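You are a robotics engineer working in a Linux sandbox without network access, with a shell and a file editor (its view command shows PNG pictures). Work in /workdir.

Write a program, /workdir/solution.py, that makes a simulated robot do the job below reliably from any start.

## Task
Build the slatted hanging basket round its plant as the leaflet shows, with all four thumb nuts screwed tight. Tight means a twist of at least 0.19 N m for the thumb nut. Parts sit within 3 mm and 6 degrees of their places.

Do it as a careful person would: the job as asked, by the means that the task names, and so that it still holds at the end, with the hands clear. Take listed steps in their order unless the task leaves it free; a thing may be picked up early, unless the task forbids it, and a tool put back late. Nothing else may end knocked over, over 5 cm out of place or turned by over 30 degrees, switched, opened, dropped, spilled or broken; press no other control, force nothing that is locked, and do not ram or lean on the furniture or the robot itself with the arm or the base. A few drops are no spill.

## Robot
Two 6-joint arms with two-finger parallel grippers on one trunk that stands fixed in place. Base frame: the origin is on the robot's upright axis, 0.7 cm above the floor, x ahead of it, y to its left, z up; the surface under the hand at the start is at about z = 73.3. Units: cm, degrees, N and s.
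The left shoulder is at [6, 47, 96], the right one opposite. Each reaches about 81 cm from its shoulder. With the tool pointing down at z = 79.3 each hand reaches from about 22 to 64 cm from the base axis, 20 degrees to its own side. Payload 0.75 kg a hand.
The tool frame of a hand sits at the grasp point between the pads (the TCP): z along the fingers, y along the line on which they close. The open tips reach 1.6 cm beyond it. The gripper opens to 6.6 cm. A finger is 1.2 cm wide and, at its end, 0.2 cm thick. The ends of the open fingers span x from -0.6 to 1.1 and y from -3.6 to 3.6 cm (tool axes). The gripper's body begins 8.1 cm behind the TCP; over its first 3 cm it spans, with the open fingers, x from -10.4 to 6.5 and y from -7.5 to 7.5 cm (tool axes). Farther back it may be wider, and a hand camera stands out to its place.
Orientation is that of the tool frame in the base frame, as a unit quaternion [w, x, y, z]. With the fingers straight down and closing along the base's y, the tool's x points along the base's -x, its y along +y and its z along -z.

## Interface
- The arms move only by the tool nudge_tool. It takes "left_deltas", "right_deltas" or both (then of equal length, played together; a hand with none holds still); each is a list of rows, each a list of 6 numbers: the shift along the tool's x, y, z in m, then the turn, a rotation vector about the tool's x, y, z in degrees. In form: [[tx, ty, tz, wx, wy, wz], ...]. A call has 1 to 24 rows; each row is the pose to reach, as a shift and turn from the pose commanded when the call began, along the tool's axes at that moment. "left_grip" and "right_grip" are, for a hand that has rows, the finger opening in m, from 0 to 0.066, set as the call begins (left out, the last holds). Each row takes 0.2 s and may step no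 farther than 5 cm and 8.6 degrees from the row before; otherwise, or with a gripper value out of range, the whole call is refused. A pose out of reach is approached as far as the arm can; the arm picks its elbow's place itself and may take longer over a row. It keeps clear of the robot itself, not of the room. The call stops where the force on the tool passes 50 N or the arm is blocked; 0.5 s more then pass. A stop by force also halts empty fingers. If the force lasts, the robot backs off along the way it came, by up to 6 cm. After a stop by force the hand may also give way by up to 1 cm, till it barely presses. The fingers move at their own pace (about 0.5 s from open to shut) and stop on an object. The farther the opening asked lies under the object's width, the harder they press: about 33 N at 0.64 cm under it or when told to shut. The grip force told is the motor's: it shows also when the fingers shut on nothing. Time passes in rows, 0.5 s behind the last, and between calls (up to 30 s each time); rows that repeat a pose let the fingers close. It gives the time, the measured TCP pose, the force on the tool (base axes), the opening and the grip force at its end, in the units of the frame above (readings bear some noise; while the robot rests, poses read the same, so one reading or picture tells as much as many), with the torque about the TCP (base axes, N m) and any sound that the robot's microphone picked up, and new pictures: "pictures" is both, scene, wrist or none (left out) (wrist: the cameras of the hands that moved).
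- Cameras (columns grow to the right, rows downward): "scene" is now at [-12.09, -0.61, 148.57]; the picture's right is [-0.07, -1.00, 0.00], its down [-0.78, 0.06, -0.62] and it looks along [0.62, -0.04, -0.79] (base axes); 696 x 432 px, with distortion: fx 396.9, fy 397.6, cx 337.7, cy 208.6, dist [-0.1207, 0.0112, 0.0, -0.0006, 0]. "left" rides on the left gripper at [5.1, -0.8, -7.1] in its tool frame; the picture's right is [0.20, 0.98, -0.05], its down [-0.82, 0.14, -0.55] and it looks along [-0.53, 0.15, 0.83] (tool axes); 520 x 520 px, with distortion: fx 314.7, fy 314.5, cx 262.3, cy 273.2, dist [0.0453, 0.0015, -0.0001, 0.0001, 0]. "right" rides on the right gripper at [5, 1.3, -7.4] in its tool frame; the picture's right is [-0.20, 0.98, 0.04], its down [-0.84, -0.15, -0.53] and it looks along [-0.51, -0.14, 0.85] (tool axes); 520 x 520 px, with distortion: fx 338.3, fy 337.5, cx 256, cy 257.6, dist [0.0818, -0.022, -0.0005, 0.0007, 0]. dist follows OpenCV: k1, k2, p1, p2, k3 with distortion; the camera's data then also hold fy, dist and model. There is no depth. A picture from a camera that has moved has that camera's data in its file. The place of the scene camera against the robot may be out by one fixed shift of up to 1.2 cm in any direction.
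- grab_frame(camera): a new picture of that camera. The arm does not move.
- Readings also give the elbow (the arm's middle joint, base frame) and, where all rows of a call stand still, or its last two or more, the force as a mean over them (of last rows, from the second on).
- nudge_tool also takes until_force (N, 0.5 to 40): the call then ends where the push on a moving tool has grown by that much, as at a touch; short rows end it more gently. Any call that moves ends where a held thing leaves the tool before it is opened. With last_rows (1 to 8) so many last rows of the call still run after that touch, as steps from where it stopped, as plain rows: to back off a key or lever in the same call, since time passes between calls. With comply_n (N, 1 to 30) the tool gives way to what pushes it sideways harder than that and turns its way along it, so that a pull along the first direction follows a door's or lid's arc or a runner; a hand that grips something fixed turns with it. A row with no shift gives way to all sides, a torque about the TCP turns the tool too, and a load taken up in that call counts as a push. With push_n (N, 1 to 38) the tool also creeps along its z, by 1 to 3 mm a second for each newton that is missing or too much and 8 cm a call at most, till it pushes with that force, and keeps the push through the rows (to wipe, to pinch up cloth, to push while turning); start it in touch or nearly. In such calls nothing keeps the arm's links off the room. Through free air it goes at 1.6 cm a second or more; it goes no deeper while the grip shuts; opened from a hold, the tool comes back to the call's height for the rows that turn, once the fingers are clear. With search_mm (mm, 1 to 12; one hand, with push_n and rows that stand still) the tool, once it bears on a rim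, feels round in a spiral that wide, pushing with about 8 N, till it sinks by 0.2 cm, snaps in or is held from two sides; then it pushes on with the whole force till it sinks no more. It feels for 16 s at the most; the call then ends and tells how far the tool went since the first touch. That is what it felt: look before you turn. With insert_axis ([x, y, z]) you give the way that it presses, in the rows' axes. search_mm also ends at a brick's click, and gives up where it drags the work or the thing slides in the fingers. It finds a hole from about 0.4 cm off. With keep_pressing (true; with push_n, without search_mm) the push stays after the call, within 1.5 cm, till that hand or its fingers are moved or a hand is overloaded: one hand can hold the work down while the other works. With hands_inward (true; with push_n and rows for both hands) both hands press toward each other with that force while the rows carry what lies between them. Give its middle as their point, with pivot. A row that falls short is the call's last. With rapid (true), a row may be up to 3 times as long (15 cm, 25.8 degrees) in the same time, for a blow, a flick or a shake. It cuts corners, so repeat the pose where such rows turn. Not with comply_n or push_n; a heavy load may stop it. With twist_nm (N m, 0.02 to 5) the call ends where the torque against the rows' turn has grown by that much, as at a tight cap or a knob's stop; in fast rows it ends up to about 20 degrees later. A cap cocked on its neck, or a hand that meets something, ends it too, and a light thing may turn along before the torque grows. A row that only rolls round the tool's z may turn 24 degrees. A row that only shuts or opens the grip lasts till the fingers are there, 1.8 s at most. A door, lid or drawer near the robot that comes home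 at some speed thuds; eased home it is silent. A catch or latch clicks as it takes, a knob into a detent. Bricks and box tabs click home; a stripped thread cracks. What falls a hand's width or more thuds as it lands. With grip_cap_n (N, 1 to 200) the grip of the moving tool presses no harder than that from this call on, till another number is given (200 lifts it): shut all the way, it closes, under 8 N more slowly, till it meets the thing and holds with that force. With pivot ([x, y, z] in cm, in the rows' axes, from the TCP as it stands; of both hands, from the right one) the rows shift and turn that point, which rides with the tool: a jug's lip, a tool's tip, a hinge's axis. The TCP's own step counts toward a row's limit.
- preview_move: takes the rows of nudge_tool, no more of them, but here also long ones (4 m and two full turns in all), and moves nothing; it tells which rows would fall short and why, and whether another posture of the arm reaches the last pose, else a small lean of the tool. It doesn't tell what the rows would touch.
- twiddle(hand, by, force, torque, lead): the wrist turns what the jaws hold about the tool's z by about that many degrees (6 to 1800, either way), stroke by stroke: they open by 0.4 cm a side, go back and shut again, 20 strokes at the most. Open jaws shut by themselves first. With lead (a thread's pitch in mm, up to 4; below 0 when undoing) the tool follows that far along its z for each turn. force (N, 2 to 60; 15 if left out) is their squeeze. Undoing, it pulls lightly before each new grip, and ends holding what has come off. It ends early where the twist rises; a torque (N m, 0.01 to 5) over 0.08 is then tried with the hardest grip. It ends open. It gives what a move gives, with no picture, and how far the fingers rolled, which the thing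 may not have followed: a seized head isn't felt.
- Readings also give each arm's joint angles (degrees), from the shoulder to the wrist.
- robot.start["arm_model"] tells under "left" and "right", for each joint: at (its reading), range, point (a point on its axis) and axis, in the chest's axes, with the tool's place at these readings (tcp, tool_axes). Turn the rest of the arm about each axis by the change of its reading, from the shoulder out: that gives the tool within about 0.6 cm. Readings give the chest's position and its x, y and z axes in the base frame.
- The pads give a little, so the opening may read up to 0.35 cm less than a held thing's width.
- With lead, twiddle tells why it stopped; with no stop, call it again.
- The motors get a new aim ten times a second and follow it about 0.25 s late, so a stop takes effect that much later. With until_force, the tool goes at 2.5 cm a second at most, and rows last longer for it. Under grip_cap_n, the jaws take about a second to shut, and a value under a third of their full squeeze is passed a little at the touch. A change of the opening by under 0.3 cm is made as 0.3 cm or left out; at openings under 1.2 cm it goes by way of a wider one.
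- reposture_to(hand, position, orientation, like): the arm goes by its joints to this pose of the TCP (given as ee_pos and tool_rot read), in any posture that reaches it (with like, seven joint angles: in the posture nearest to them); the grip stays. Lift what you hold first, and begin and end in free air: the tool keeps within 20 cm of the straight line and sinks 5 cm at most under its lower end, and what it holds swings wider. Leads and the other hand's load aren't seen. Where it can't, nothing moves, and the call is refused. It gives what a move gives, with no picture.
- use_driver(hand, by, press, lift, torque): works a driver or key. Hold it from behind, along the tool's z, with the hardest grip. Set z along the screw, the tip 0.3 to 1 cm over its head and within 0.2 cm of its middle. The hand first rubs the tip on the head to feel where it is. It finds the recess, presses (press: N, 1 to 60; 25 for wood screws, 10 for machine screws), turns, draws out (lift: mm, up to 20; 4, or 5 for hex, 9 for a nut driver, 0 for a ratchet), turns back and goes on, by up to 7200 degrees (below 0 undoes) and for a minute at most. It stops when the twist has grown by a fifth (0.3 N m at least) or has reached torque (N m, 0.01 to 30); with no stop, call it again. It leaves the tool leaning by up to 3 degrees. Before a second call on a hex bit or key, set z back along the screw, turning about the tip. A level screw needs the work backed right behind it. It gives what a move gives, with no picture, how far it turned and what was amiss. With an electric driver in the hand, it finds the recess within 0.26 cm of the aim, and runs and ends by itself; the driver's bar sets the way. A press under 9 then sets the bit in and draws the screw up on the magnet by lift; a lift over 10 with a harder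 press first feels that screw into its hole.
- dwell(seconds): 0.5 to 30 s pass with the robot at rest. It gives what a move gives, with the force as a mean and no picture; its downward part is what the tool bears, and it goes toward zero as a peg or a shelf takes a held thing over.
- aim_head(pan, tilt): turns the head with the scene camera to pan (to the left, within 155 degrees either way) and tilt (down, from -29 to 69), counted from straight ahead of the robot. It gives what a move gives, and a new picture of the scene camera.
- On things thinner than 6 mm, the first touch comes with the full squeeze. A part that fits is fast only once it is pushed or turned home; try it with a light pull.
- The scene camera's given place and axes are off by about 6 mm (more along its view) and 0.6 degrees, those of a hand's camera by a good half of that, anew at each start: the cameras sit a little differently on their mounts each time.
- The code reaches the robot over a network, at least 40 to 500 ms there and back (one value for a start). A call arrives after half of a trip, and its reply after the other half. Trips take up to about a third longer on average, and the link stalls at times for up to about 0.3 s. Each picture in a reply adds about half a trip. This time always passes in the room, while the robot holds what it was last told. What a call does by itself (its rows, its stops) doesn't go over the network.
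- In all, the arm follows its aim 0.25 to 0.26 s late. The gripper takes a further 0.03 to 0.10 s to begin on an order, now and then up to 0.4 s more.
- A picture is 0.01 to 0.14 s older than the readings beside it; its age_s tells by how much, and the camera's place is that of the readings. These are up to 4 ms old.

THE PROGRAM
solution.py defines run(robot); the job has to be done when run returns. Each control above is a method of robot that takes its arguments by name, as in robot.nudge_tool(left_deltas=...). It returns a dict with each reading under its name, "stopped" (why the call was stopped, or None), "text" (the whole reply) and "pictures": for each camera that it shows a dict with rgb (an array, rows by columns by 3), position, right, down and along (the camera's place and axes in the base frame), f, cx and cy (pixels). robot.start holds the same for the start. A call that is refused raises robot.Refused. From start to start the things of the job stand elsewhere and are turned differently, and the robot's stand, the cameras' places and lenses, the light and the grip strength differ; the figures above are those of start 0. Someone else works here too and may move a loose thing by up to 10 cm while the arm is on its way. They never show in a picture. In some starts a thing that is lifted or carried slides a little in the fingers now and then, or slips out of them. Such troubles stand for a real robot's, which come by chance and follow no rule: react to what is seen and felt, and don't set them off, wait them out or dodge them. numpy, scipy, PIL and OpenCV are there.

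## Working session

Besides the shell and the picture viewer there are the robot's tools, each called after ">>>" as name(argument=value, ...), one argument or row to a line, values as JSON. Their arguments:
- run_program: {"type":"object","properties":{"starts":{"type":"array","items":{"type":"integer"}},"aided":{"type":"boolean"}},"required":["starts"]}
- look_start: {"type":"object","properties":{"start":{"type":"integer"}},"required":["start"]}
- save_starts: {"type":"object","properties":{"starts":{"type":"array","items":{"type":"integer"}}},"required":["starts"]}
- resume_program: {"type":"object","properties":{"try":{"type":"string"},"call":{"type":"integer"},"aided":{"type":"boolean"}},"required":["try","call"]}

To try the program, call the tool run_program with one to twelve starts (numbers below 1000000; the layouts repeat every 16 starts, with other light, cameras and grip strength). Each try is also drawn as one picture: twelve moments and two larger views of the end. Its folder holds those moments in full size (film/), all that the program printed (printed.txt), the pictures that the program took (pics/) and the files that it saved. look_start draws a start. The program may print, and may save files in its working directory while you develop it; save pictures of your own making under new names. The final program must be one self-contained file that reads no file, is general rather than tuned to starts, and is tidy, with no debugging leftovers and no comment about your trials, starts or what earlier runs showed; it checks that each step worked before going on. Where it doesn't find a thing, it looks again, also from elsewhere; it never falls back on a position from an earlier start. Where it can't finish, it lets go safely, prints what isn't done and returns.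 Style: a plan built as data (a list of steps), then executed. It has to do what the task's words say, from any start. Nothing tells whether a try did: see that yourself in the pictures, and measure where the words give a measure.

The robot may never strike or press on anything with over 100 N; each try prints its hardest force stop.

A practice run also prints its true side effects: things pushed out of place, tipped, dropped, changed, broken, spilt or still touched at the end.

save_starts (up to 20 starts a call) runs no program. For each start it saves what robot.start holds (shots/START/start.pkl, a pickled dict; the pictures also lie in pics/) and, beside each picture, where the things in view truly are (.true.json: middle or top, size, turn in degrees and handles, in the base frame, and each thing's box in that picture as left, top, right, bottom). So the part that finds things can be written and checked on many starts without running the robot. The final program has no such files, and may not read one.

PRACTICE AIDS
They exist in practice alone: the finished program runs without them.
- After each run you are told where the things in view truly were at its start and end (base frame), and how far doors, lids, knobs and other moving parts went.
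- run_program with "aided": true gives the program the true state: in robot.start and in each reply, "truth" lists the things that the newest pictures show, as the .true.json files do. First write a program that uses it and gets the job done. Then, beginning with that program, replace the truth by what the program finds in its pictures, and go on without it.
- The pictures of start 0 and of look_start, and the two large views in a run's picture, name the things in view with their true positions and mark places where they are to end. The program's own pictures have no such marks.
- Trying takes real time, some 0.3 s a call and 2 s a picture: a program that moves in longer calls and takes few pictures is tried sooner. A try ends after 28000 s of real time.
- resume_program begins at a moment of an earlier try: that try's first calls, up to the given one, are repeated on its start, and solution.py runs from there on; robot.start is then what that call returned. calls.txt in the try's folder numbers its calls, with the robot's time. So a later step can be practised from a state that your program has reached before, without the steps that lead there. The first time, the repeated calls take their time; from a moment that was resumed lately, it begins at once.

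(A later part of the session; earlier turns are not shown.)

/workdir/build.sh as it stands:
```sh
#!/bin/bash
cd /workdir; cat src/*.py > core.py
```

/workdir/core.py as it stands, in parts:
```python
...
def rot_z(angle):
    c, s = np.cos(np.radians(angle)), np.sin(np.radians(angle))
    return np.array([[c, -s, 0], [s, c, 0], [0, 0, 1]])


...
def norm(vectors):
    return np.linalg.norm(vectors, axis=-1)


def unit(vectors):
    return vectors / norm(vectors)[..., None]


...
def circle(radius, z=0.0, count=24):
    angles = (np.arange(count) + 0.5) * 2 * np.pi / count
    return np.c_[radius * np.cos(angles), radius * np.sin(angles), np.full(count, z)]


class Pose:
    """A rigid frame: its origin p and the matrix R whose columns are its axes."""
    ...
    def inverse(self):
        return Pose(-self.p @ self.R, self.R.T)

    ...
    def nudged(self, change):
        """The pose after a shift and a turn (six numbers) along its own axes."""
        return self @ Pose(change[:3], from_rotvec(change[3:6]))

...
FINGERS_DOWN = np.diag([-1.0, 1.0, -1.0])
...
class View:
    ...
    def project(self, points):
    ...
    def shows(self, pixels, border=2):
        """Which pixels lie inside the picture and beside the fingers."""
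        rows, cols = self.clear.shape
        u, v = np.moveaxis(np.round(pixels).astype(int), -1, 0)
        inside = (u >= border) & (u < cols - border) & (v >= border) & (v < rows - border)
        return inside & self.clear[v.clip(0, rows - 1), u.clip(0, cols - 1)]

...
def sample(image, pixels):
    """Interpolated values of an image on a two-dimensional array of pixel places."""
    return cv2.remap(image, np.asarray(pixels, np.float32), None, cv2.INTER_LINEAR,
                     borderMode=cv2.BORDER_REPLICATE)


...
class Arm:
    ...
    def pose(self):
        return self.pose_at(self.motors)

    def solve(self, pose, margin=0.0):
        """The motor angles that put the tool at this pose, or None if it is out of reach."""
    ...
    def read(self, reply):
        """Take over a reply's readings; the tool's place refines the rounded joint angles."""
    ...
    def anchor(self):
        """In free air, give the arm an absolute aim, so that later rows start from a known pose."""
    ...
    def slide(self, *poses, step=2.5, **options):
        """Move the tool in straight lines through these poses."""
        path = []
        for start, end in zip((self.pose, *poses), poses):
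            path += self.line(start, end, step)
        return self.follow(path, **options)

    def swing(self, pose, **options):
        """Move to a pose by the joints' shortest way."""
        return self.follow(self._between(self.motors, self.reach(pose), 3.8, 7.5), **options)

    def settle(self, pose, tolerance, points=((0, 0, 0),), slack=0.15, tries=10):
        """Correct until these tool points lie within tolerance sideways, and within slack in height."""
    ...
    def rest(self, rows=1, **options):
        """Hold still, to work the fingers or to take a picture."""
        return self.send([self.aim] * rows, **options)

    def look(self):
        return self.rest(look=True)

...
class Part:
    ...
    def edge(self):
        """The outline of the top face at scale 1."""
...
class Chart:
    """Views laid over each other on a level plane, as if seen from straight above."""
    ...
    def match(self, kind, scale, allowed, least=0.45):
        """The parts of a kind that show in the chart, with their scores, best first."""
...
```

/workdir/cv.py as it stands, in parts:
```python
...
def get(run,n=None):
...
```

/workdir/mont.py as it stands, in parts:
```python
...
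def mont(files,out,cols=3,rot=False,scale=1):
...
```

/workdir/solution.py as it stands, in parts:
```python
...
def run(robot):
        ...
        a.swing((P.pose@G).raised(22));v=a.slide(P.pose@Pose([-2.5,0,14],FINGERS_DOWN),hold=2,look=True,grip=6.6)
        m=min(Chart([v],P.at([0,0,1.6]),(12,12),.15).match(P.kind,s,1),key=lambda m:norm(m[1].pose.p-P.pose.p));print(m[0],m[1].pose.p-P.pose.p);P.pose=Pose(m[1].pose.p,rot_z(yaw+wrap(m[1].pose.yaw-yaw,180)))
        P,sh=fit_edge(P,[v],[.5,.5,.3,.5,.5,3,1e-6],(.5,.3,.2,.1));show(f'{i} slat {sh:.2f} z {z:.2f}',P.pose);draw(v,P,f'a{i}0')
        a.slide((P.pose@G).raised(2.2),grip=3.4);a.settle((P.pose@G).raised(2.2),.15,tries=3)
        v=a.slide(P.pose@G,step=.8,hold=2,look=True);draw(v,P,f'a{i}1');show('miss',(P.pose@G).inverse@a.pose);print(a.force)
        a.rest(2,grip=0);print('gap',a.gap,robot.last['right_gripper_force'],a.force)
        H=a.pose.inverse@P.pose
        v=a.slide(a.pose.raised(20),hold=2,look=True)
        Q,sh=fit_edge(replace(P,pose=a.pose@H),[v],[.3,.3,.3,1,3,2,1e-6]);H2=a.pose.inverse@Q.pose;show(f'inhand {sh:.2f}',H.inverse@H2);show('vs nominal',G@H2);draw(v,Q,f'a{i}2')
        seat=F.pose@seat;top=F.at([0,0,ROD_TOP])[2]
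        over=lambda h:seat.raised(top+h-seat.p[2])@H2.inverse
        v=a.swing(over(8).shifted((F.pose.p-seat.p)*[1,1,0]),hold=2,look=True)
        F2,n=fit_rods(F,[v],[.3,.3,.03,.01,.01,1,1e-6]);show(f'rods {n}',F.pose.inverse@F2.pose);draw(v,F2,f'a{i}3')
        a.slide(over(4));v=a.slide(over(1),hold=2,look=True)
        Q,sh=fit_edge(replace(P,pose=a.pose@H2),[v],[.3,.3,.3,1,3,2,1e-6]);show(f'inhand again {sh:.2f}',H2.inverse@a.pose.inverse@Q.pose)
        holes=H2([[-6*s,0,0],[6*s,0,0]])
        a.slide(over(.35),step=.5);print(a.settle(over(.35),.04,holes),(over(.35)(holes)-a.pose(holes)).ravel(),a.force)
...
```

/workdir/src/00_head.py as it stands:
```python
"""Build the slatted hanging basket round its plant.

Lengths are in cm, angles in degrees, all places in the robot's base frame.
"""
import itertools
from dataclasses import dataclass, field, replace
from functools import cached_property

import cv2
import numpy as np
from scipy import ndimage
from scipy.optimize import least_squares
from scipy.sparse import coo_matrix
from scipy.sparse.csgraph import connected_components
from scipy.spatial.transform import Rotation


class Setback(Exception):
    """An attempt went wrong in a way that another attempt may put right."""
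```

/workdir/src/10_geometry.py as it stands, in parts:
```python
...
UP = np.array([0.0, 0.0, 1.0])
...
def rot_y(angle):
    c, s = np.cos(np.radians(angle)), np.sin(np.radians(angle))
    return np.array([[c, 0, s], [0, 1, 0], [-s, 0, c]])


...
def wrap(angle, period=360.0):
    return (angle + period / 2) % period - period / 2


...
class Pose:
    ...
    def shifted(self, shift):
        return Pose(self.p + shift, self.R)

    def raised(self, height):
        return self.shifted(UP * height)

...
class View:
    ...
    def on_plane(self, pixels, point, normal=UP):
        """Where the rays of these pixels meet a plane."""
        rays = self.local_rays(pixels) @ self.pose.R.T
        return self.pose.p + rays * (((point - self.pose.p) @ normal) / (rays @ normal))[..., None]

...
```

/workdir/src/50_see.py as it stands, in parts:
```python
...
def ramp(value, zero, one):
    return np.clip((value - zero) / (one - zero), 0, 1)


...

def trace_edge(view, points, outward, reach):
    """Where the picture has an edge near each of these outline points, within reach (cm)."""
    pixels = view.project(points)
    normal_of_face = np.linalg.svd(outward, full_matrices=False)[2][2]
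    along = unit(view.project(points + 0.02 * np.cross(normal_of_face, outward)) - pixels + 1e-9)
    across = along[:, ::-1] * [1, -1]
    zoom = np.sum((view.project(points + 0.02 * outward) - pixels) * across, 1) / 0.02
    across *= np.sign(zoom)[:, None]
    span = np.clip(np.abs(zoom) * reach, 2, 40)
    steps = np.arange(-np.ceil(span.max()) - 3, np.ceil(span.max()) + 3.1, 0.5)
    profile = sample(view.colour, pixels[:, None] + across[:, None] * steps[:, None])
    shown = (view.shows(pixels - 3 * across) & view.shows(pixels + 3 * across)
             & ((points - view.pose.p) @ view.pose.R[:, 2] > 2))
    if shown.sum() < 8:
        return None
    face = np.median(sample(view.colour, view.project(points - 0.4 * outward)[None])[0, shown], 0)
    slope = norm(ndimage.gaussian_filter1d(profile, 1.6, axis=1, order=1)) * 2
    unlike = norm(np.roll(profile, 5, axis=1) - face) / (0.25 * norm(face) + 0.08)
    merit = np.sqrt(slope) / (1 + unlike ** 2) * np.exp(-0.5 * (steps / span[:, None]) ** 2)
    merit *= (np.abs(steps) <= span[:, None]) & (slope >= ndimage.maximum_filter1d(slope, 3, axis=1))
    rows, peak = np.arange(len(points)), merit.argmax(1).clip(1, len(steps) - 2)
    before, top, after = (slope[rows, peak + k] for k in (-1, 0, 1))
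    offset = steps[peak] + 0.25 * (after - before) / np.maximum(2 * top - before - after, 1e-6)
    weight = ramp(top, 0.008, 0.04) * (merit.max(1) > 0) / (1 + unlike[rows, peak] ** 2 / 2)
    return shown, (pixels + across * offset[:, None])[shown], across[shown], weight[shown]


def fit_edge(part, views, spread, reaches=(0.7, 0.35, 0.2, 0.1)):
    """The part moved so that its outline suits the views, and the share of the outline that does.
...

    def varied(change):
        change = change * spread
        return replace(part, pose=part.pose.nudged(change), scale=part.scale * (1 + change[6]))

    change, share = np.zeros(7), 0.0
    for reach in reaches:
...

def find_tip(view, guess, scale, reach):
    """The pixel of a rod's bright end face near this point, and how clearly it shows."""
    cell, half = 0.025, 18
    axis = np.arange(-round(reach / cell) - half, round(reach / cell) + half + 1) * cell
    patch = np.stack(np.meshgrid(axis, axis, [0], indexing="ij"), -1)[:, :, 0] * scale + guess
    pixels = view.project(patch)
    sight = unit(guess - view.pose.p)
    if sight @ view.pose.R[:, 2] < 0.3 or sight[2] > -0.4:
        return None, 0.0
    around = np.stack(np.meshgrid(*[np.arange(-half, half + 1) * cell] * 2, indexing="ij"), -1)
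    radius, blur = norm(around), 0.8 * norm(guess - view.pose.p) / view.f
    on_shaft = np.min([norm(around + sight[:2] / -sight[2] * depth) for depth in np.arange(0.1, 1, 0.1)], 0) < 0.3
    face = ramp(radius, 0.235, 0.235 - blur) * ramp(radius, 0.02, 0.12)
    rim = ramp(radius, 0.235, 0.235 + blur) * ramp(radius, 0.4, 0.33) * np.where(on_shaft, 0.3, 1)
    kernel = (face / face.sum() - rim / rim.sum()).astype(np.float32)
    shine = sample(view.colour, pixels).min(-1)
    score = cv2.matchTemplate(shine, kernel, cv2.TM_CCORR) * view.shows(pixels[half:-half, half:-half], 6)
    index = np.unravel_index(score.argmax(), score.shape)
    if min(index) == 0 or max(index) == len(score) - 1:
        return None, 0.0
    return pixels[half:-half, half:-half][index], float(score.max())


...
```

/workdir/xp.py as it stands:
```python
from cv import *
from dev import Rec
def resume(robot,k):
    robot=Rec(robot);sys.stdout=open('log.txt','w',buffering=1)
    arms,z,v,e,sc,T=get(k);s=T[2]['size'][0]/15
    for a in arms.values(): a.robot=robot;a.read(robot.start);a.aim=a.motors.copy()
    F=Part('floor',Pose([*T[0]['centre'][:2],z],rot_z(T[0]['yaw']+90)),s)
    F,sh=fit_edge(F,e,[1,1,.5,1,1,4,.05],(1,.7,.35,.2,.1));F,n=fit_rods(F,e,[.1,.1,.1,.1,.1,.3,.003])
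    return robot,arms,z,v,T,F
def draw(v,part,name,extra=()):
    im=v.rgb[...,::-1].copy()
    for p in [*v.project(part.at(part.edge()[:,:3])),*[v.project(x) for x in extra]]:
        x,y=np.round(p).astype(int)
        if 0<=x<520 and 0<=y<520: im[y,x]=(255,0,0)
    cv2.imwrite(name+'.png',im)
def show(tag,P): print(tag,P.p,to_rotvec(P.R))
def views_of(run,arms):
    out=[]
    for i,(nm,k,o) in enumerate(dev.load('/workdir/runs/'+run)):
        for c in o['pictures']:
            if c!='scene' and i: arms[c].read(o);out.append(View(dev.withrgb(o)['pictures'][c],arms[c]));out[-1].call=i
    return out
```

View /workdir/tmp/m.jpg

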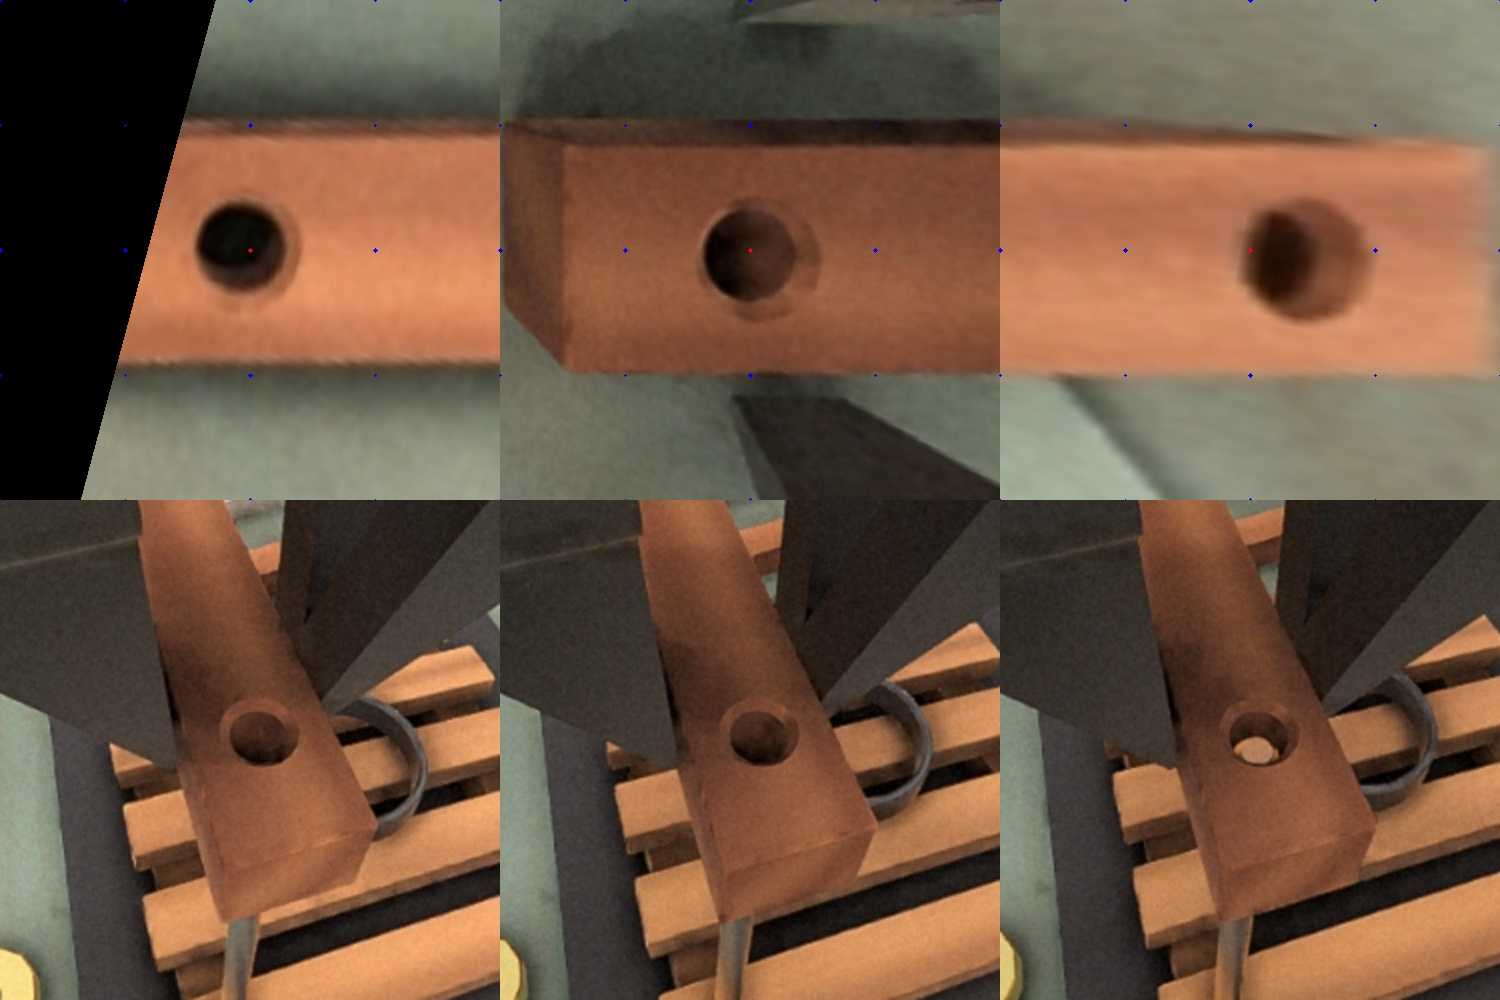

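```bash
cd /workdir && cat > src/40_parts.py <<'EOF'
# ---------------------------------------------------------------- the kit

# Sizes at scale 1. A part's frame lies in the middle of its underside, with x along its length.
SIZE = {"brown": (15, 1.8, 1.6), "white": (15, 1.8, 1.6), "strap": (14, 1.8, 0.3),
        "nut": (2.4, 2.4, 1.0), "plant": (5.6, 5.6, 8.3), "floor": (15, 15, 2.6)}
SLATS = ("brown", "white")
ROD = 6.0                 # rods and holes stand this far from the middle
ROD_TOP = 13.7
RING_RADIUS, RING_TOP = 2.55, 3.6
LOOP_LEG, LOOP_TOP, WIRE = 1.8, 4.8, 0.5
PLANT_TOP, POT_FOOT = 17.0, 1.95
BOARDS = (-6, -3, 0, 3, 6)
CORNERS = np.array([[1, 1, 0], [-1, 1, 0], [-1, -1, 0], [1, -1, 0]]) * ROD


def block(length, width, low, high, x=0.0, y=0.0):
    return np.array([CORNERS / ROD * [length / 2, width / 2, 0] * full + [x, y, z]
                     for full, z in ((0, low), (1, low), (1, high), (0, high))])


def turned(profile, x=0.0, count=24):
    return np.array([circle(radius, z, count) + [x, 0, 0] for radius, z in profile])


def edges_of(rings, step):
    """Points on the edges of a surface given as rings of corners: place, direction and both faces' normals."""
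    after = np.roll(rings, -1, 1)
    faces = unit(np.cross(after[1:] - rings[:-1], rings[1:] - after[:-1]))
    edges = np.vstack([np.stack([rings[1:-1], after[1:-1], faces[:-1], faces[1:]], 2).reshape(-1, 4, 3),
                       np.stack([rings[:-1], rings[1:], faces, np.roll(faces, 1, 1)], 2).reshape(-1, 4, 3)])
    points = []
    for start, end, one, other in edges[np.sum(edges[:, 2] * edges[:, 3], 1) < 0.999]:
        count = int(np.ceil(np.sqrt(norm(end - start) / step) * 1.5 - 0.6))
        points += [[start + (end - start) * (k + 0.5) / count, unit(end - start), one, other] for k in range(count)]
    return np.array(points)


@cache
def model_edges(kind):
    length, width, height = SIZE[kind]
    if kind == "floor":
        points = np.vstack([edges_of(block(length, 1.8, height / 2, height, y=y)[1:], 0.25) for y in BOARDS])
        return points[norm(points[:, 0, :2]) > 3.6]
    if kind == "nut":
        return edges_of(turned([(0, 0), (length / 2, 0), (length / 2, height), (0.33, height), (0.33, 0.8)]), 0.15)
    if kind == "plant":
        return edges_of(turned([(0, 0), (POT_FOOT, 0), (length / 2, height), (2.6, height)], count=36), 0.1)
    bore = [(0.6, height), (0.5, height), (0.37, height - 0.17), (0.37, height - 0.2)]
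    if kind == "strap":
        bore = [(0.6, height), (0.37, height), (0.37, height - 0.03)]
    return np.vstack([edges_of(block(length, width, 0, height), 0.04)]
                     + [edges_of(turned(bore, x), 0.2) for x in (-ROD, ROD)])


@dataclass(eq=False)
class Part:
    kind: str
    pose: Pose
    scale: float
    fitted: bool = False

    @property
    def size(self):
        return np.array(SIZE[self.kind]) * self.scale

    def at(self, points):
        """Where points of the scale-1 model are."""
        return self.pose(np.asarray(points, float) * self.scale)

    def varied(self, change):
        """A copy, shifted and turned in its own axes and scaled (seven numbers)."""
        return replace(self, pose=self.pose.nudged(change), scale=self.scale * (1 + change[6]))


EOF
sed -i 's/import cached_property/import cache, cached_property/' src/00_head.py
python3 - <<'EOF'
s=open('/workdir/src/50_see.py').read()
i=s.index('def trace_edge(');j=s.index('def find_tip(')
s=s[:i]+'''PROBE = np.arange(-45, 45.1, 0.5)


def probe_edges(part, view, spread):
    """For each edge point in sight: the contrast peaks across it, its weight and how it moves with the pose."""
    model = model_edges(part.kind)
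    points = part.at(model[:, 0])
    sight = view.pose.p - points
    facing = np.einsum("nkj,nj->nk", model[:, 2:] @ part.pose.R.T, sight) > 0
    pixels = view.project(points)
    along = view.project(points + 0.02 * model[:, 1] @ part.pose.R.T) - pixels + 1e-9
    sharp = np.sum(model[:, 2] * model[:, 3], 1) < 0.9
    weight = np.where(facing.all(1), 0.7 * sharp, facing.any(1)) * ramp(norm(along) * norm(sight) / view.f, 0, 0.014)
    keep = (weight > 0.1) & view.shows(pixels) & (sight @ view.pose.R[:, 2] < -2)
    if keep.sum() < 12:
        return None
    pixels, along = pixels[keep], unit(along[keep])
    across = along[:, ::-1] * [1, -1]
    lines = pixels[:, None] + across[:, None] * PROBE[:, None]
    profile = np.log(sum(sample(view.colour, lines + along[:, None] * k) for k in (-1.5, 0, 1.5)) + 0.5)
    profile += profile - profile.mean(-1, keepdims=True)
    contrast = norm(ndimage.gaussian_filter1d(profile, 1.8, axis=1, order=1)) * 2
    peaks = (contrast >= ndimage.maximum_filter1d(contrast, 5, axis=1)) * contrast ** 2 / (contrast ** 2 + 0.04 ** 2)
    moves = [np.sum((view.project(part.varied(step).at(model[keep, 0])) - pixels) * across, 1) * 100
             for step in spread / 100]
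    return peaks, weight[keep], np.array(moves).T


def fit_edges(part, views, spread):
    """The part moved so that its edges suit the views, and the share of them that does.

    The spread tells how far it may be off: three shifts and three turns in its own axes, and the scale.
    A matrix gives such changes as its rows.
    """
    spread = np.diag(spread) if np.ndim(spread) == 1 else np.array(spread)
    spread = spread[spread.any(1)]
    dice = np.random.default_rng(0)
    change, share = np.zeros(len(spread)), 0.0
    for scatter in (1.0, 0.3, 0.0):
        probes = [probe_edges(part.varied(change @ spread), view, spread) for view in views]
        if not any(probes):
            return part, 0.0
        peaks, weight, moves = (np.concatenate(column) for column in zip(*filter(None, probes)))
        step = np.zeros(len(spread))
        if scatter:
            few = dice.permutation(len(peaks))[:500]
            trials = dice.normal(0, scatter, (1500, len(spread)))
            for _ in range(7):
                blur = max(0.8, 0.25 * np.std(trials @ moves[few].T, 0).mean())
                near = np.minimum(ndimage.gaussian_filter1d(peaks[few], 2 * blur, axis=1) * 5 * blur, 1)
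                index = np.round((trials @ moves[few].T - PROBE[0]) * 2).astype(int).clip(0, len(PROBE) - 1)
                merit = near[np.arange(len(few)), index] @ weight[few] / weight[few].sum()
                best = trials[np.argsort(0.008 * norm(change + trials) ** 2 - merit)[:60]]
                trials = np.vstack([best, dice.choice(best, 700) + 0.5 * (dice.choice(best, 700) - dice.choice(best, 700))])
            step = best[0]
        for blur in (1.5, 1.2, 1, 0.8, 0.8, 0.8):
            pull = peaks * np.exp(-0.5 * ((PROBE - (moves @ step)[:, None]) / blur) ** 2)
            mass = pull.sum(1) + 1e-9
            trust = weight * mass / 4
            step = np.linalg.solve(moves.T * trust @ moves + np.eye(len(spread)),
                                   moves.T @ (trust * (pull @ PROBE) / mass) - change)
        change, share = change + step, float(np.average(mass > 0.25, weights=weight))
    return part.varied(change @ spread), share


'''+s[j:]
s=s.replace('''        change = change * spread
        return replace(floor, pose=floor.pose.nudged(change), scale=floor.scale * (1 + change[6]))

''','XX').replace("    def varied(change):\nXX","").replace(" varied(change)"," floor.varied(change * spread)")
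open('/workdir/src/50_see.py','w').write(s)
s=open('/workdir/xp.py').read()
s=s.replace("fit_edge(F,e,[1,1,.5,1,1,4,.05],(1,.7,.35,.2,.1))","fit_edges(F,e,[.6,.6,.4,1,1,2,.02])")
s=s.replace("    for p in [*view","XX").replace("    for p in [*v.project(part.at(part.edge()[:,:3]))","    m=model_edges(part.kind);X=part.at(m[:,0]);f=np.einsum('nkj,nj->nk',m[:,2:]@part.pose.R.T,v.pose.p-X)>0;k=np.where(f.all(1),(m[:,2]*m[:,3]).sum(1)<.9,f.any(1))\n    for p in [*v.project(X[k])")
s=s.replace("cv2.imwrite(name+'.png',im)","if name: cv2.imwrite(name+'.png',im)\n    return im").replace("im[y,x]=(255,0,0)","im[y,x]=(255,255,0) if v.clear[y,x] else (0,0,255)")
open('/workdir/xp.py','w').write(s)
EOF
./build.sh; cat > t8.py <<'EOF'
from xp import *; from mont import mont; import time
arms,z,v,e,sc,T=get(3);V=views_of('010_start19',arms);s=14.4/15;out=[]
for i0,P in ((0,Pose([32.62,-67.23,73.45],rot_z(-43.9))),(10,Pose([35.48,-57.9,73.5],rot_z(-8.5))),(20,Pose([54.18,-46.9,73.36],rot_z(18)))):
    P=Part('brown',P,s);t=time.time()
    for vv in ([V[i0]],[V[i0+1]],V[i0:i0+2]):
        Q,sh=fit_edges(P,vv,[.4,.4,.3,.5,.5,2,0]);show(f'table {sh:.2f}',Q.pose)
    H=V[i0+1].tool.inverse@Q.pose;show('H',Pose(R=FINGERS_DOWN)@H)
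    for w in V[i0+2:i0+9]:
        R,sh=fit_edges(replace(P,pose=w.tool@H),[w],[.4,.15,.4,.5,3,1,0]);show(f'  hand {sh:.2f}',H.inverse@w.tool.inverse@R.pose)
        if w in V[i0+2:i0+5:2]: out.append(draw(w,R,None))
    print(time.time()-t)
mont(out,'tmp/m.png',3,True)
EOF
python3 t8.py
```

```text
table 0.68 [ 32.66 -67.29  73.45] [ -0.13   0.12 -44.09]
table 0.89 [ 32.6  -67.24  73.61] [ -0.2   -0.23 -43.79]
table 0.79 [ 32.59 -67.23  73.63] [ -0.36   0.02 -43.83]
H [ 4.31  0.01 -1.93] [-0.47  3.53  0.61]
  hand 0.84 [ 0.03 -0.02 -0.14] [ 0.08  0.82 -0.2 ]
  hand 0.77 [ 0.   -0.   -0.11] [ 0.08  0.83 -0.07]
  hand 0.80 [ 0.02 -0.01 -0.04] [ 0.09  0.03 -0.14]
  hand 0.72 [-0.2   0.05  0.1 ] [-0.03  1.72 -0.07]
  hand 0.78 [-0.01 -0.02 -0.18] [ 0.05  1.46 -0.23]
  hand 0.74 [ 0.01  0.01 -0.1 ] [ 0.02  0.26 -0.11]
  hand 0.80 [ 0.03  0.   -0.1 ] [ 0.09  0.2  -0.05]
0.31032228469848633
table 0.85 [ 35.5  -57.92  73.56] [-0.25  0.02 -8.52]
table 0.89 [ 35.57 -57.95  73.53] [-0.11  0.09 -8.44]
table 0.85 [ 35.56 -57.95  73.54] [-0.28  0.2  -8.44]
H [ 3.96 -0.06 -2.3 ] [-0.42  4.51 -0.15]
  hand 0.79 [-0.06 -0.01 -0.14] [ 0.1   1.16 -0.23]
  hand 0.73 [-0.05  0.01  0.06] [ 0.05 -0.46 -0.13]
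  hand 0.89 [-0.08  0.    0.02] [ 0.07  0.14 -0.31]
  hand 0.87 [-0.11  0.04 -0.09] [0.04 2.16 0.12]
  hand 0.88 [-0.12  0.03 -0.04] [ 0.02  2.   -0.08]
  hand 0.85 [-0.13  0.03 -0.02] [0.07 2.28 0.04]
  hand 0.31 [ 0.17  0.04 -0.01] [ 0.01 -0.43 -0.17]
0.31101012229919434
table 0.81 [ 54.24 -46.91  73.38] [-0.23 -0.03 17.95]
table 0.90 [ 54.32 -46.91  73.35] [-0.1   0.16 18.16]
table 0.82 [ 54.3  -46.91  73.38] [-0.26  0.29 18.13]
H [ 4.37 -0.05 -1.93] [-0.33  3.63  0.6 ]
  hand 0.79 [-0.    0.04 -0.09] [ 0.03  0.42 -0.21]
  hand 0.82 [-0.04  0.03 -0.14] [ 0.12  1.34 -0.33]
  hand 0.86 [-0.04  0.04 -0.16] [ 0.08  1.44 -0.35]
  hand 0.84 [-0.06  0.03 -0.18] [ 0.05  2.69 -0.68]
  hand 0.84 [-0.08  0.04 -0.2 ] [ 0.09  4.13 -0.5 ]
  hand 0.45 [ 0.28  0.05 -0.08] [ 0.01 -1.67 -0.35]
  hand 0.46 [ 0.19  0.18 -0.19] [-0.07  1.44 -0.92]
0.2940027713775635
```

View /workdir/tmp/m.png

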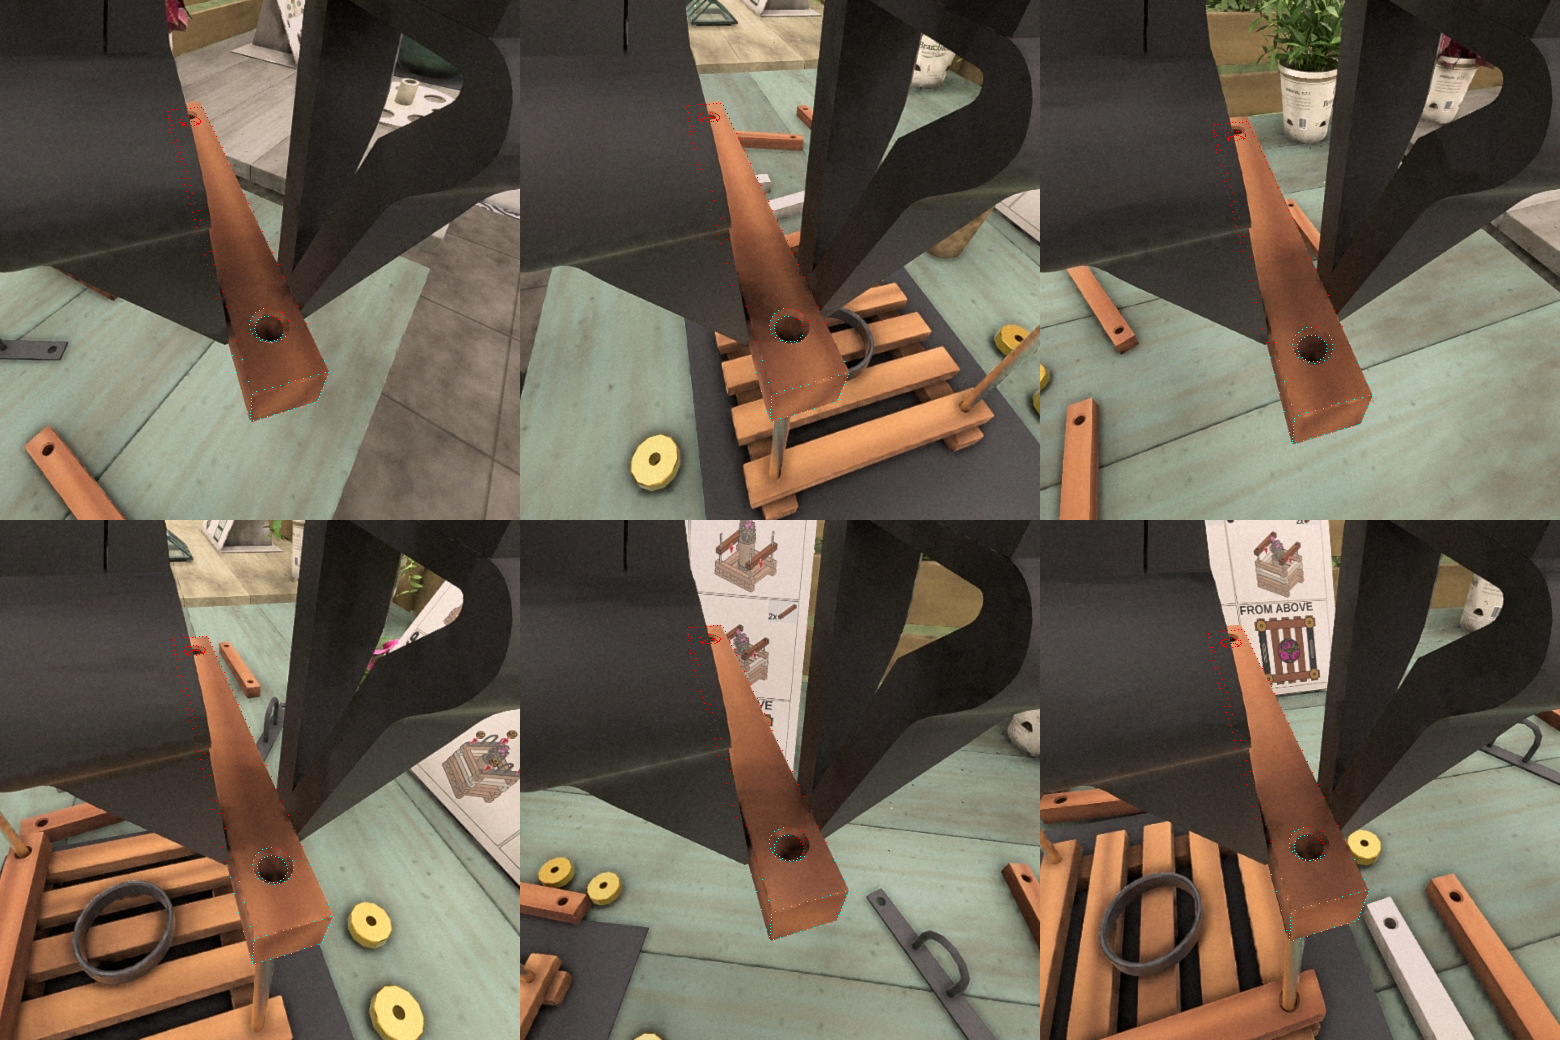

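```bash
cd /workdir && cat > t9.py <<'EOF'
from xp import *; from mont import mont; import core
out=[]
def crop(w,P,h,z=0):
    c=w.project(P.at([0,0,z])).astype(int).clip(h,520-h);return cv2.resize(draw(w,P,None)[c[1]-h:c[1]+h,c[0]-h:c[0]+h],(380,380),interpolation=cv2.INTER_NEAREST)
for k in (3,11,12):
    arms,z,v,e,sc,T=get(k);s=T[2]['size'][0]/15
    if k==3: e=e+[views_of('010_start19',arms)[i] for i in(7,8,9)]
    N=[m[1] for m in Chart(e,[*T[0]['centre'][:2],z+1],(20,20),.15).match('nut',s,1,.7)]
    for n in N[:3]:
        o=[]
        for h in (.8,.9,1,1.1,1.2):
            core.SIZE['nut']=(2.4,2.4,h);model_edges.cache_clear();Q,sh=fit_edges(n,e,[.3,.3,.3,0,0,0,.06]);o.append(f'{h}:{sh:.2f}/{Q.scale/s:.3f}/{Q.pose.p[2]-z:.2f}')
            if h==1: R=Q
        print(k,round(s,3),*o)
    out.append(crop(min([w for w in e if w.shows(w.project(R.pose.p),30)],key=lambda w:norm(w.pose.p-R.pose.p)),R,38,.5))
for k in (5,1,0):
    arms,z,v,e,sc,T=get(k);s=T[2]['size'][0]/15
    P=Part('plant',Pose([*T[1]['centre'][:2],z]),s);r=[]
    for h in (7.6,7.8,8,8.2,8.4,8.6):
        for f in (1.8,1.9,2,2.1):
            core.SIZE['plant']=(5.6,5.6,h);core.POT_FOOT=f;model_edges.cache_clear();Q,sh=fit_edges(P,e[-3:],[.3,.3,.3,0,0,0,.03]);r.append((round(sh,2),h,f,round(float(Q.scale/s),3),round(float(Q.pose.p[2]-z),2),Q))
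    r.sort(key=lambda x:-x[0]);print(k,*[x[:5] for x in r[:5]]);out+=[crop(w,r[0][-1],95,6) for w in e[-3:-1]]
mont(out,'tmp/m.png',5,True)
EOF
python3 t9.py
```

```text
3 0.96 0.8:0.92/1.045/0.63 0.9:0.89/1.033/0.56 1:0.89/1.025/0.52 1.1:0.89/1.015/0.48 1.2:0.85/1.006/0.42
3 0.96 0.8:0.93/1.043/0.49 0.9:0.93/1.032/0.45 1:0.94/1.021/0.39 1.1:0.90/1.014/0.34 1.2:0.89/1.004/0.30
3 0.96 0.8:0.93/1.047/0.53 0.9:0.91/1.035/0.47 1:0.91/1.022/0.46 1.1:0.89/1.010/0.42 1.2:0.87/0.998/0.38
11 1.08 0.8:0.74/1.085/0.40 0.9:0.62/1.080/0.32 1:0.61/1.080/0.22 1.1:0.60/1.078/0.13 1.2:0.60/1.080/0.02
12 0.973 0.8:0.96/1.049/0.40 0.9:0.96/1.037/0.36 1:0.96/1.028/0.27 1.1:0.92/1.019/0.20 1.2:0.90/1.009/0.13
12 0.973 0.8:0.72/1.090/0.22 0.9:0.76/1.080/0.19 1:0.76/1.075/0.14 1.1:0.75/1.077/0.09 1.2:0.74/1.076/0.04
12 0.973 0.8:0.91/1.052/-0.07 0.9:0.88/1.043/-0.09 1:0.84/1.040/-0.10 1.1:0.84/1.033/-0.11 1.2:0.75/1.031/-0.13
5 (0.66, 7.6, 2, 1.025, -0.42) (0.66, 7.8, 2, 1.02, -0.48) (0.65, 8.4, 2.1, 1.033, 0.07) (0.64, 7.6, 1.9, 1.005, -0.8) (0.64, 7.6, 2.1, 1.014, -0.2)
1 (0.68, 8.2, 2.1, 1.007, 0.01) (0.67, 7.6, 2.1, 1.005, 0.0) (0.67, 7.8, 2, 1.009, -0.29) (0.67, 7.8, 2.1, 1.02, 0.15) (0.67, 8, 2, 1.025, -0.13)
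0 (0.66, 7.8, 2.1, 0.982, 0.14) (0.65, 7.6, 2.1, 0.991, 0.21) (0.65, 7.8, 2, 0.996, -0.02) (0.65, 8.4, 2.1, 0.98, 0.12) (0.64, 8, 2.1, 0.997, 0.25)/workdir/core.py:55: RuntimeWarning: invalid value encountered in divide
  return vectors / norm(vectors)[..., None]
```

View /workdir/tmp/m.png

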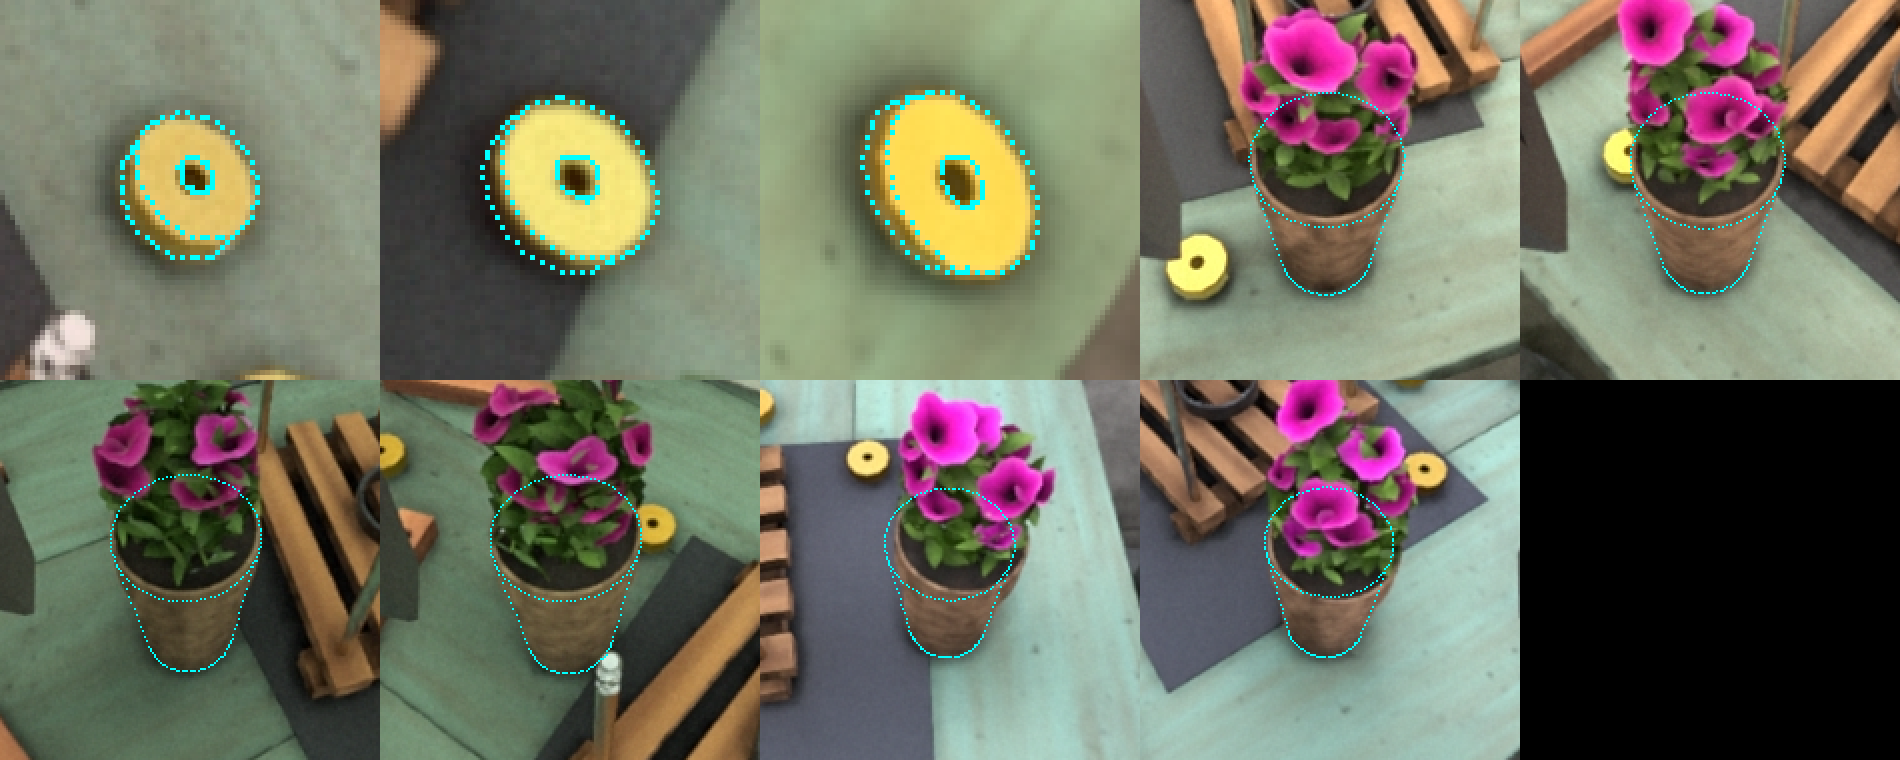

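```bash
cd /workdir && python3 - <<'EOF'
s=open('src/40_parts.py').read()
s=s.replace('"nut": (2.4, 2.4, 1.0), "plant": (5.6, 5.6, 8.3)','"nut": (2.45, 2.45, 1.0), "plant": (5.6, 5.6, 8.4)').replace("17.0, 1.95","17.0, 2.05")
s=s.replace("(0.33, height), (0.33, 0.8)","(0.3, height), (0.3, height - 0.03)")
s=s.replace("""        return edges_of(turned([(0, 0), (POT_FOOT, 0), (length / 2, height), (2.6, height)], count=36), 0.1)
""","""        profile = [(0, 0), (POT_FOOT, 0), (length / 2, height), (2.55, height), (2.55, height - 0.01)]
        return edges_of(turned(profile, count=36), 0.1)
""")
open('src/40_parts.py','w').write(s)
s=open('src/50_see.py').read()
s=s.replace("""    profile = np.log(sum(sample(view.colour, lines + along[:, None] * k) for k in (-1.5, 0, 1.5)) + 0.5)
    profile += profile - profile.mean(-1, keepdims=True)
    contrast = norm(ndimage.gaussian_filter1d(profile, 1.8, axis=1, order=1)) * 2
""","""    profile = sum(sample(view.colour, lines + along[:, None] * k) for k in (-1.5, 0, 1.5)) + 0.5
    slope = 2 * ndimage.gaussian_filter1d(profile, 1.8, axis=1, order=1) / ndimage.uniform_filter1d(profile, 25, axis=1)
    contrast = norm(2 * slope - slope.mean(-1, keepdims=True))
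""")
s=s.replace("""    if keep.sum() < 12:
""","""    if part.kind == "plant":
        keep &= np.sum((points - part.pose.p)[:, :2] * unit(sight[:, :2]), 1) > -1
    if keep.sum() < 12:
""")
open('src/50_see.py','w').write(s)
s=open('src/10_geometry.py').read()
s=s.replace("return vectors / norm(vectors)[..., None]","return vectors / (norm(vectors)[..., None] + 1e-12)")
open('src/10_geometry.py','w').write(s)
EOF
./build.sh; cat > solution.py <<'EOF'
import sys; sys.path.insert(0,'/workdir')
from xp import *
def extra(r): print('   >>',[l for l in r['text'].split('\n') if not l.startswith(('left_','right_','chest','head','clock','right joints'))],r['right_force'],r['right_ft_torque'],r['right_finger_gap'],r['right_gripper_force'])
def run(robot):
    robot,arms,z,views,T,F=resume(robot,3);a=arms['right'];a.anchor();s=F.scale;z+=.2
    def pick(tag,P,G,open_,look,spread=[.4,.4,.3,.3,.3,2,0],**opt):
        a.swing(Pose([*(P.pose@G).p[:2],100],(P.pose@G).R),grip=6.6)
        v=a.slide((P.pose@G)@Pose([0,0,-look]),hold=2,look=True)
        if P.kind in('nut','strap'):
            m=min(Chart([v],P.at([0,0,SIZE[P.kind][2]]),(12,12),.15).match(P.kind,s,1),key=lambda m:norm(m[1].pose.p-P.pose.p));P.pose=Pose(m[1].pose.p,P.pose.R)
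        P,sh=fit_edges(P,[v],spread);show(f'{tag} {sh:.2f}',P.pose);draw(v,P,tag+'0')
        pre=P.pose@G@Pose([0,0,-6 if tag=='p' else -2.5])
        w=a.slide(pre,grip=open_,hold=2,look=True)
        P,sh=fit_edges(P,[v,w],np.array(spread)/2);show(f'{tag} {sh:.2f}',P.pose);draw(w,P,tag+'1')
        a.slide(P.pose@G,step=.8,hold=2);show('miss',(P.pose@G).inverse@a.pose);print(a.force)
        a.rest(6,grip=0,**opt);extra(robot.last)
        H=a.pose.inverse@P.pose
        v=a.slide(a.pose.raised(3),hold=2,look=True)
        Q,sh=fit_edges(replace(P,pose=a.pose@H),[v],[.15,.15,.15,1.5,1.5,spread[5]/2,0]);H2=a.pose.inverse@Q.pose;show(f'inhand {sh:.2f}',H.inverse@H2);show('vs nominal',G@H2);draw(v,Q,tag+'2')
        return Q,H2
    # nut
    N=min([m[1] for m in Chart(views,[*F.pose.p[:2],z+1],(20,20),.15).match('nut',s,1,.7)],key=lambda n:n.pose.p[1])
    N,H=pick('n',N,Pose([0,0,1.85],FINGERS_DOWN),4.2,9,[.3,.3,.3,0,0,0,0])
    tip=min(F.at(CORNERS+UP*ROD_TOP),key=a.reach_to);over=lambda h:Pose(tip+UP*h,FINGERS_DOWN)@Pose(-H.p)
    a.slide(a.pose.raised(15),over(3));v=a.slide(over(2),hold=2,look=True);draw(v,replace(N,pose=a.pose@H),'n3',[tip])
    p,q=find_tip(v,tip,s,.4);print(q,p is not None and v.on_plane(p,tip)-tip)
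    a.slide(over(.4),step=.5);print(a.settle(over(.4),.03,[H.p]),a.pose(H.p)-tip)
    for h in (-.2,-.5):
        v=a.slide(over(h),step=.2,hold=2,look=True);print(h,a.pose(H.p)-tip);extra(robot.last)
    draw(v,replace(N,pose=a.pose@H),'n4',[tip])
    for k in (60,120):
        v=a.slide(over(-.5)@Pose(R=rot_z(k)),hold=2,look=True);print(k,a.pose(H.p)-tip);extra(robot.last)
    r=robot.twiddle(hand='right',by=720,force=20,lead=1.0,torque=.25);a.read(r);extra(r);print(a.pose(H.p)-tip,a.motors,r['clock']);a.aim=a.motors.copy();a.anchored=False
    v=a.look();draw(v,replace(N,pose=a.pose@H),'n5',[tip])
    r=robot.twiddle(hand='right',by=1800,force=20,lead=1.0,torque=.25);a.read(r);extra(r);print(a.pose(H.p)-tip,a.motors,r['clock']);a.aim=a.motors.copy();a.anchored=False
    v=a.look();draw(v,replace(N,pose=a.pose@H),'n6',[tip])
    a.rest(2,grip=5);v=a.slide(a.pose.raised(10),hold=2,look=True);draw(v,F,'n7');a.anchor()
    # floor
    F0=F;G=Pose([0,0,2.6*s+.25+1.6],rot_z(180 if abs(wrap(F.pose.yaw))>90 else 0)@FINGERS_DOWN)
    Q,H=pick('f',F,G,6.6,12);a.slide((F0.pose@H.inverse).raised(-.1),step=.6,hold=2);a.rest(3,grip=6.6);v=a.slide(a.pose.raised(20),hold=2,look=True)
    F,sh=fit_edges(F,[v],[.3,.3,.05,.1,.1,2,0]);show(f'floor {sh}',F0.pose.inverse@F.pose)
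    # plant
    P=Part('plant',Pose([*T[1]['centre'][:2],z]).shifted([-.6,-.1,0]),s);G=Pose([0,0,7.8*s],rot_y(-40)@FINGERS_DOWN)
    G=next(Pose(R=rot_z(k))@G for k in (90,80,100,70) if all(a.solve(X@Pose(R=rot_z(k))@G) is not None for X in (P.pose,P.pose.raised(17))))
    Q,H=pick('p',P,G,6.6,13,[.4,.4,.2,1,1,0,0],grip_cap_n=8)
    seat=Pose(F.at([0,0,2.6]))@H.inverse
    a.slide(a.pose.raised(13),seat.raised(13));v=a.slide(seat.raised(2),hold=2,look=True);Q,sh=fit_edges(replace(P,pose=a.pose@H),[v],[.15,.15,.15,1.5,1.5,0,0]);draw(v,Q,'p3');show(f'again {sh}',H.inverse@a.pose.inverse@Q.pose)
    a.settle(seat.raised(1.5),.06,[H.p]);v=a.slide(seat.raised(-.1),step=.4,hold=2,look=True);print(a.pose.p-seat.p,a.force);a.rest(3,grip=6.6,grip_cap_n=200)
    v=a.slide(a.pose@Pose([0,0,-12]),hold=2,look=True);draw(v,replace(P,pose=Pose(F.at([0,0,2.6]))),'p4');a.slide(a.pose.raised(8))
    # strap
    t=T[15];P=Part('strap',Pose([*t['centre'][:2],z],rot_z(t['yaw']+180)),s)
    Q,H=pick('s',P,Pose([-1.8*s,0,2.6],rot_y(-5)@FINGERS_DOWN),3,12)
    v=a.slide(a.pose.raised(10),hold=2,look=True);draw(v,replace(P,pose=a.pose@H),'s3')
    a.slide(a.pose.raised(-12.9),hold=2);a.rest(3,grip=3);a.slide(a.pose.raised(15))
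    Q,H=pick('t',Q,Pose([0,0,4.4*s],rot_y(-5)@FINGERS_DOWN),3,12) if 0 else (0,0)
EOF
```

```text
(no output)
```

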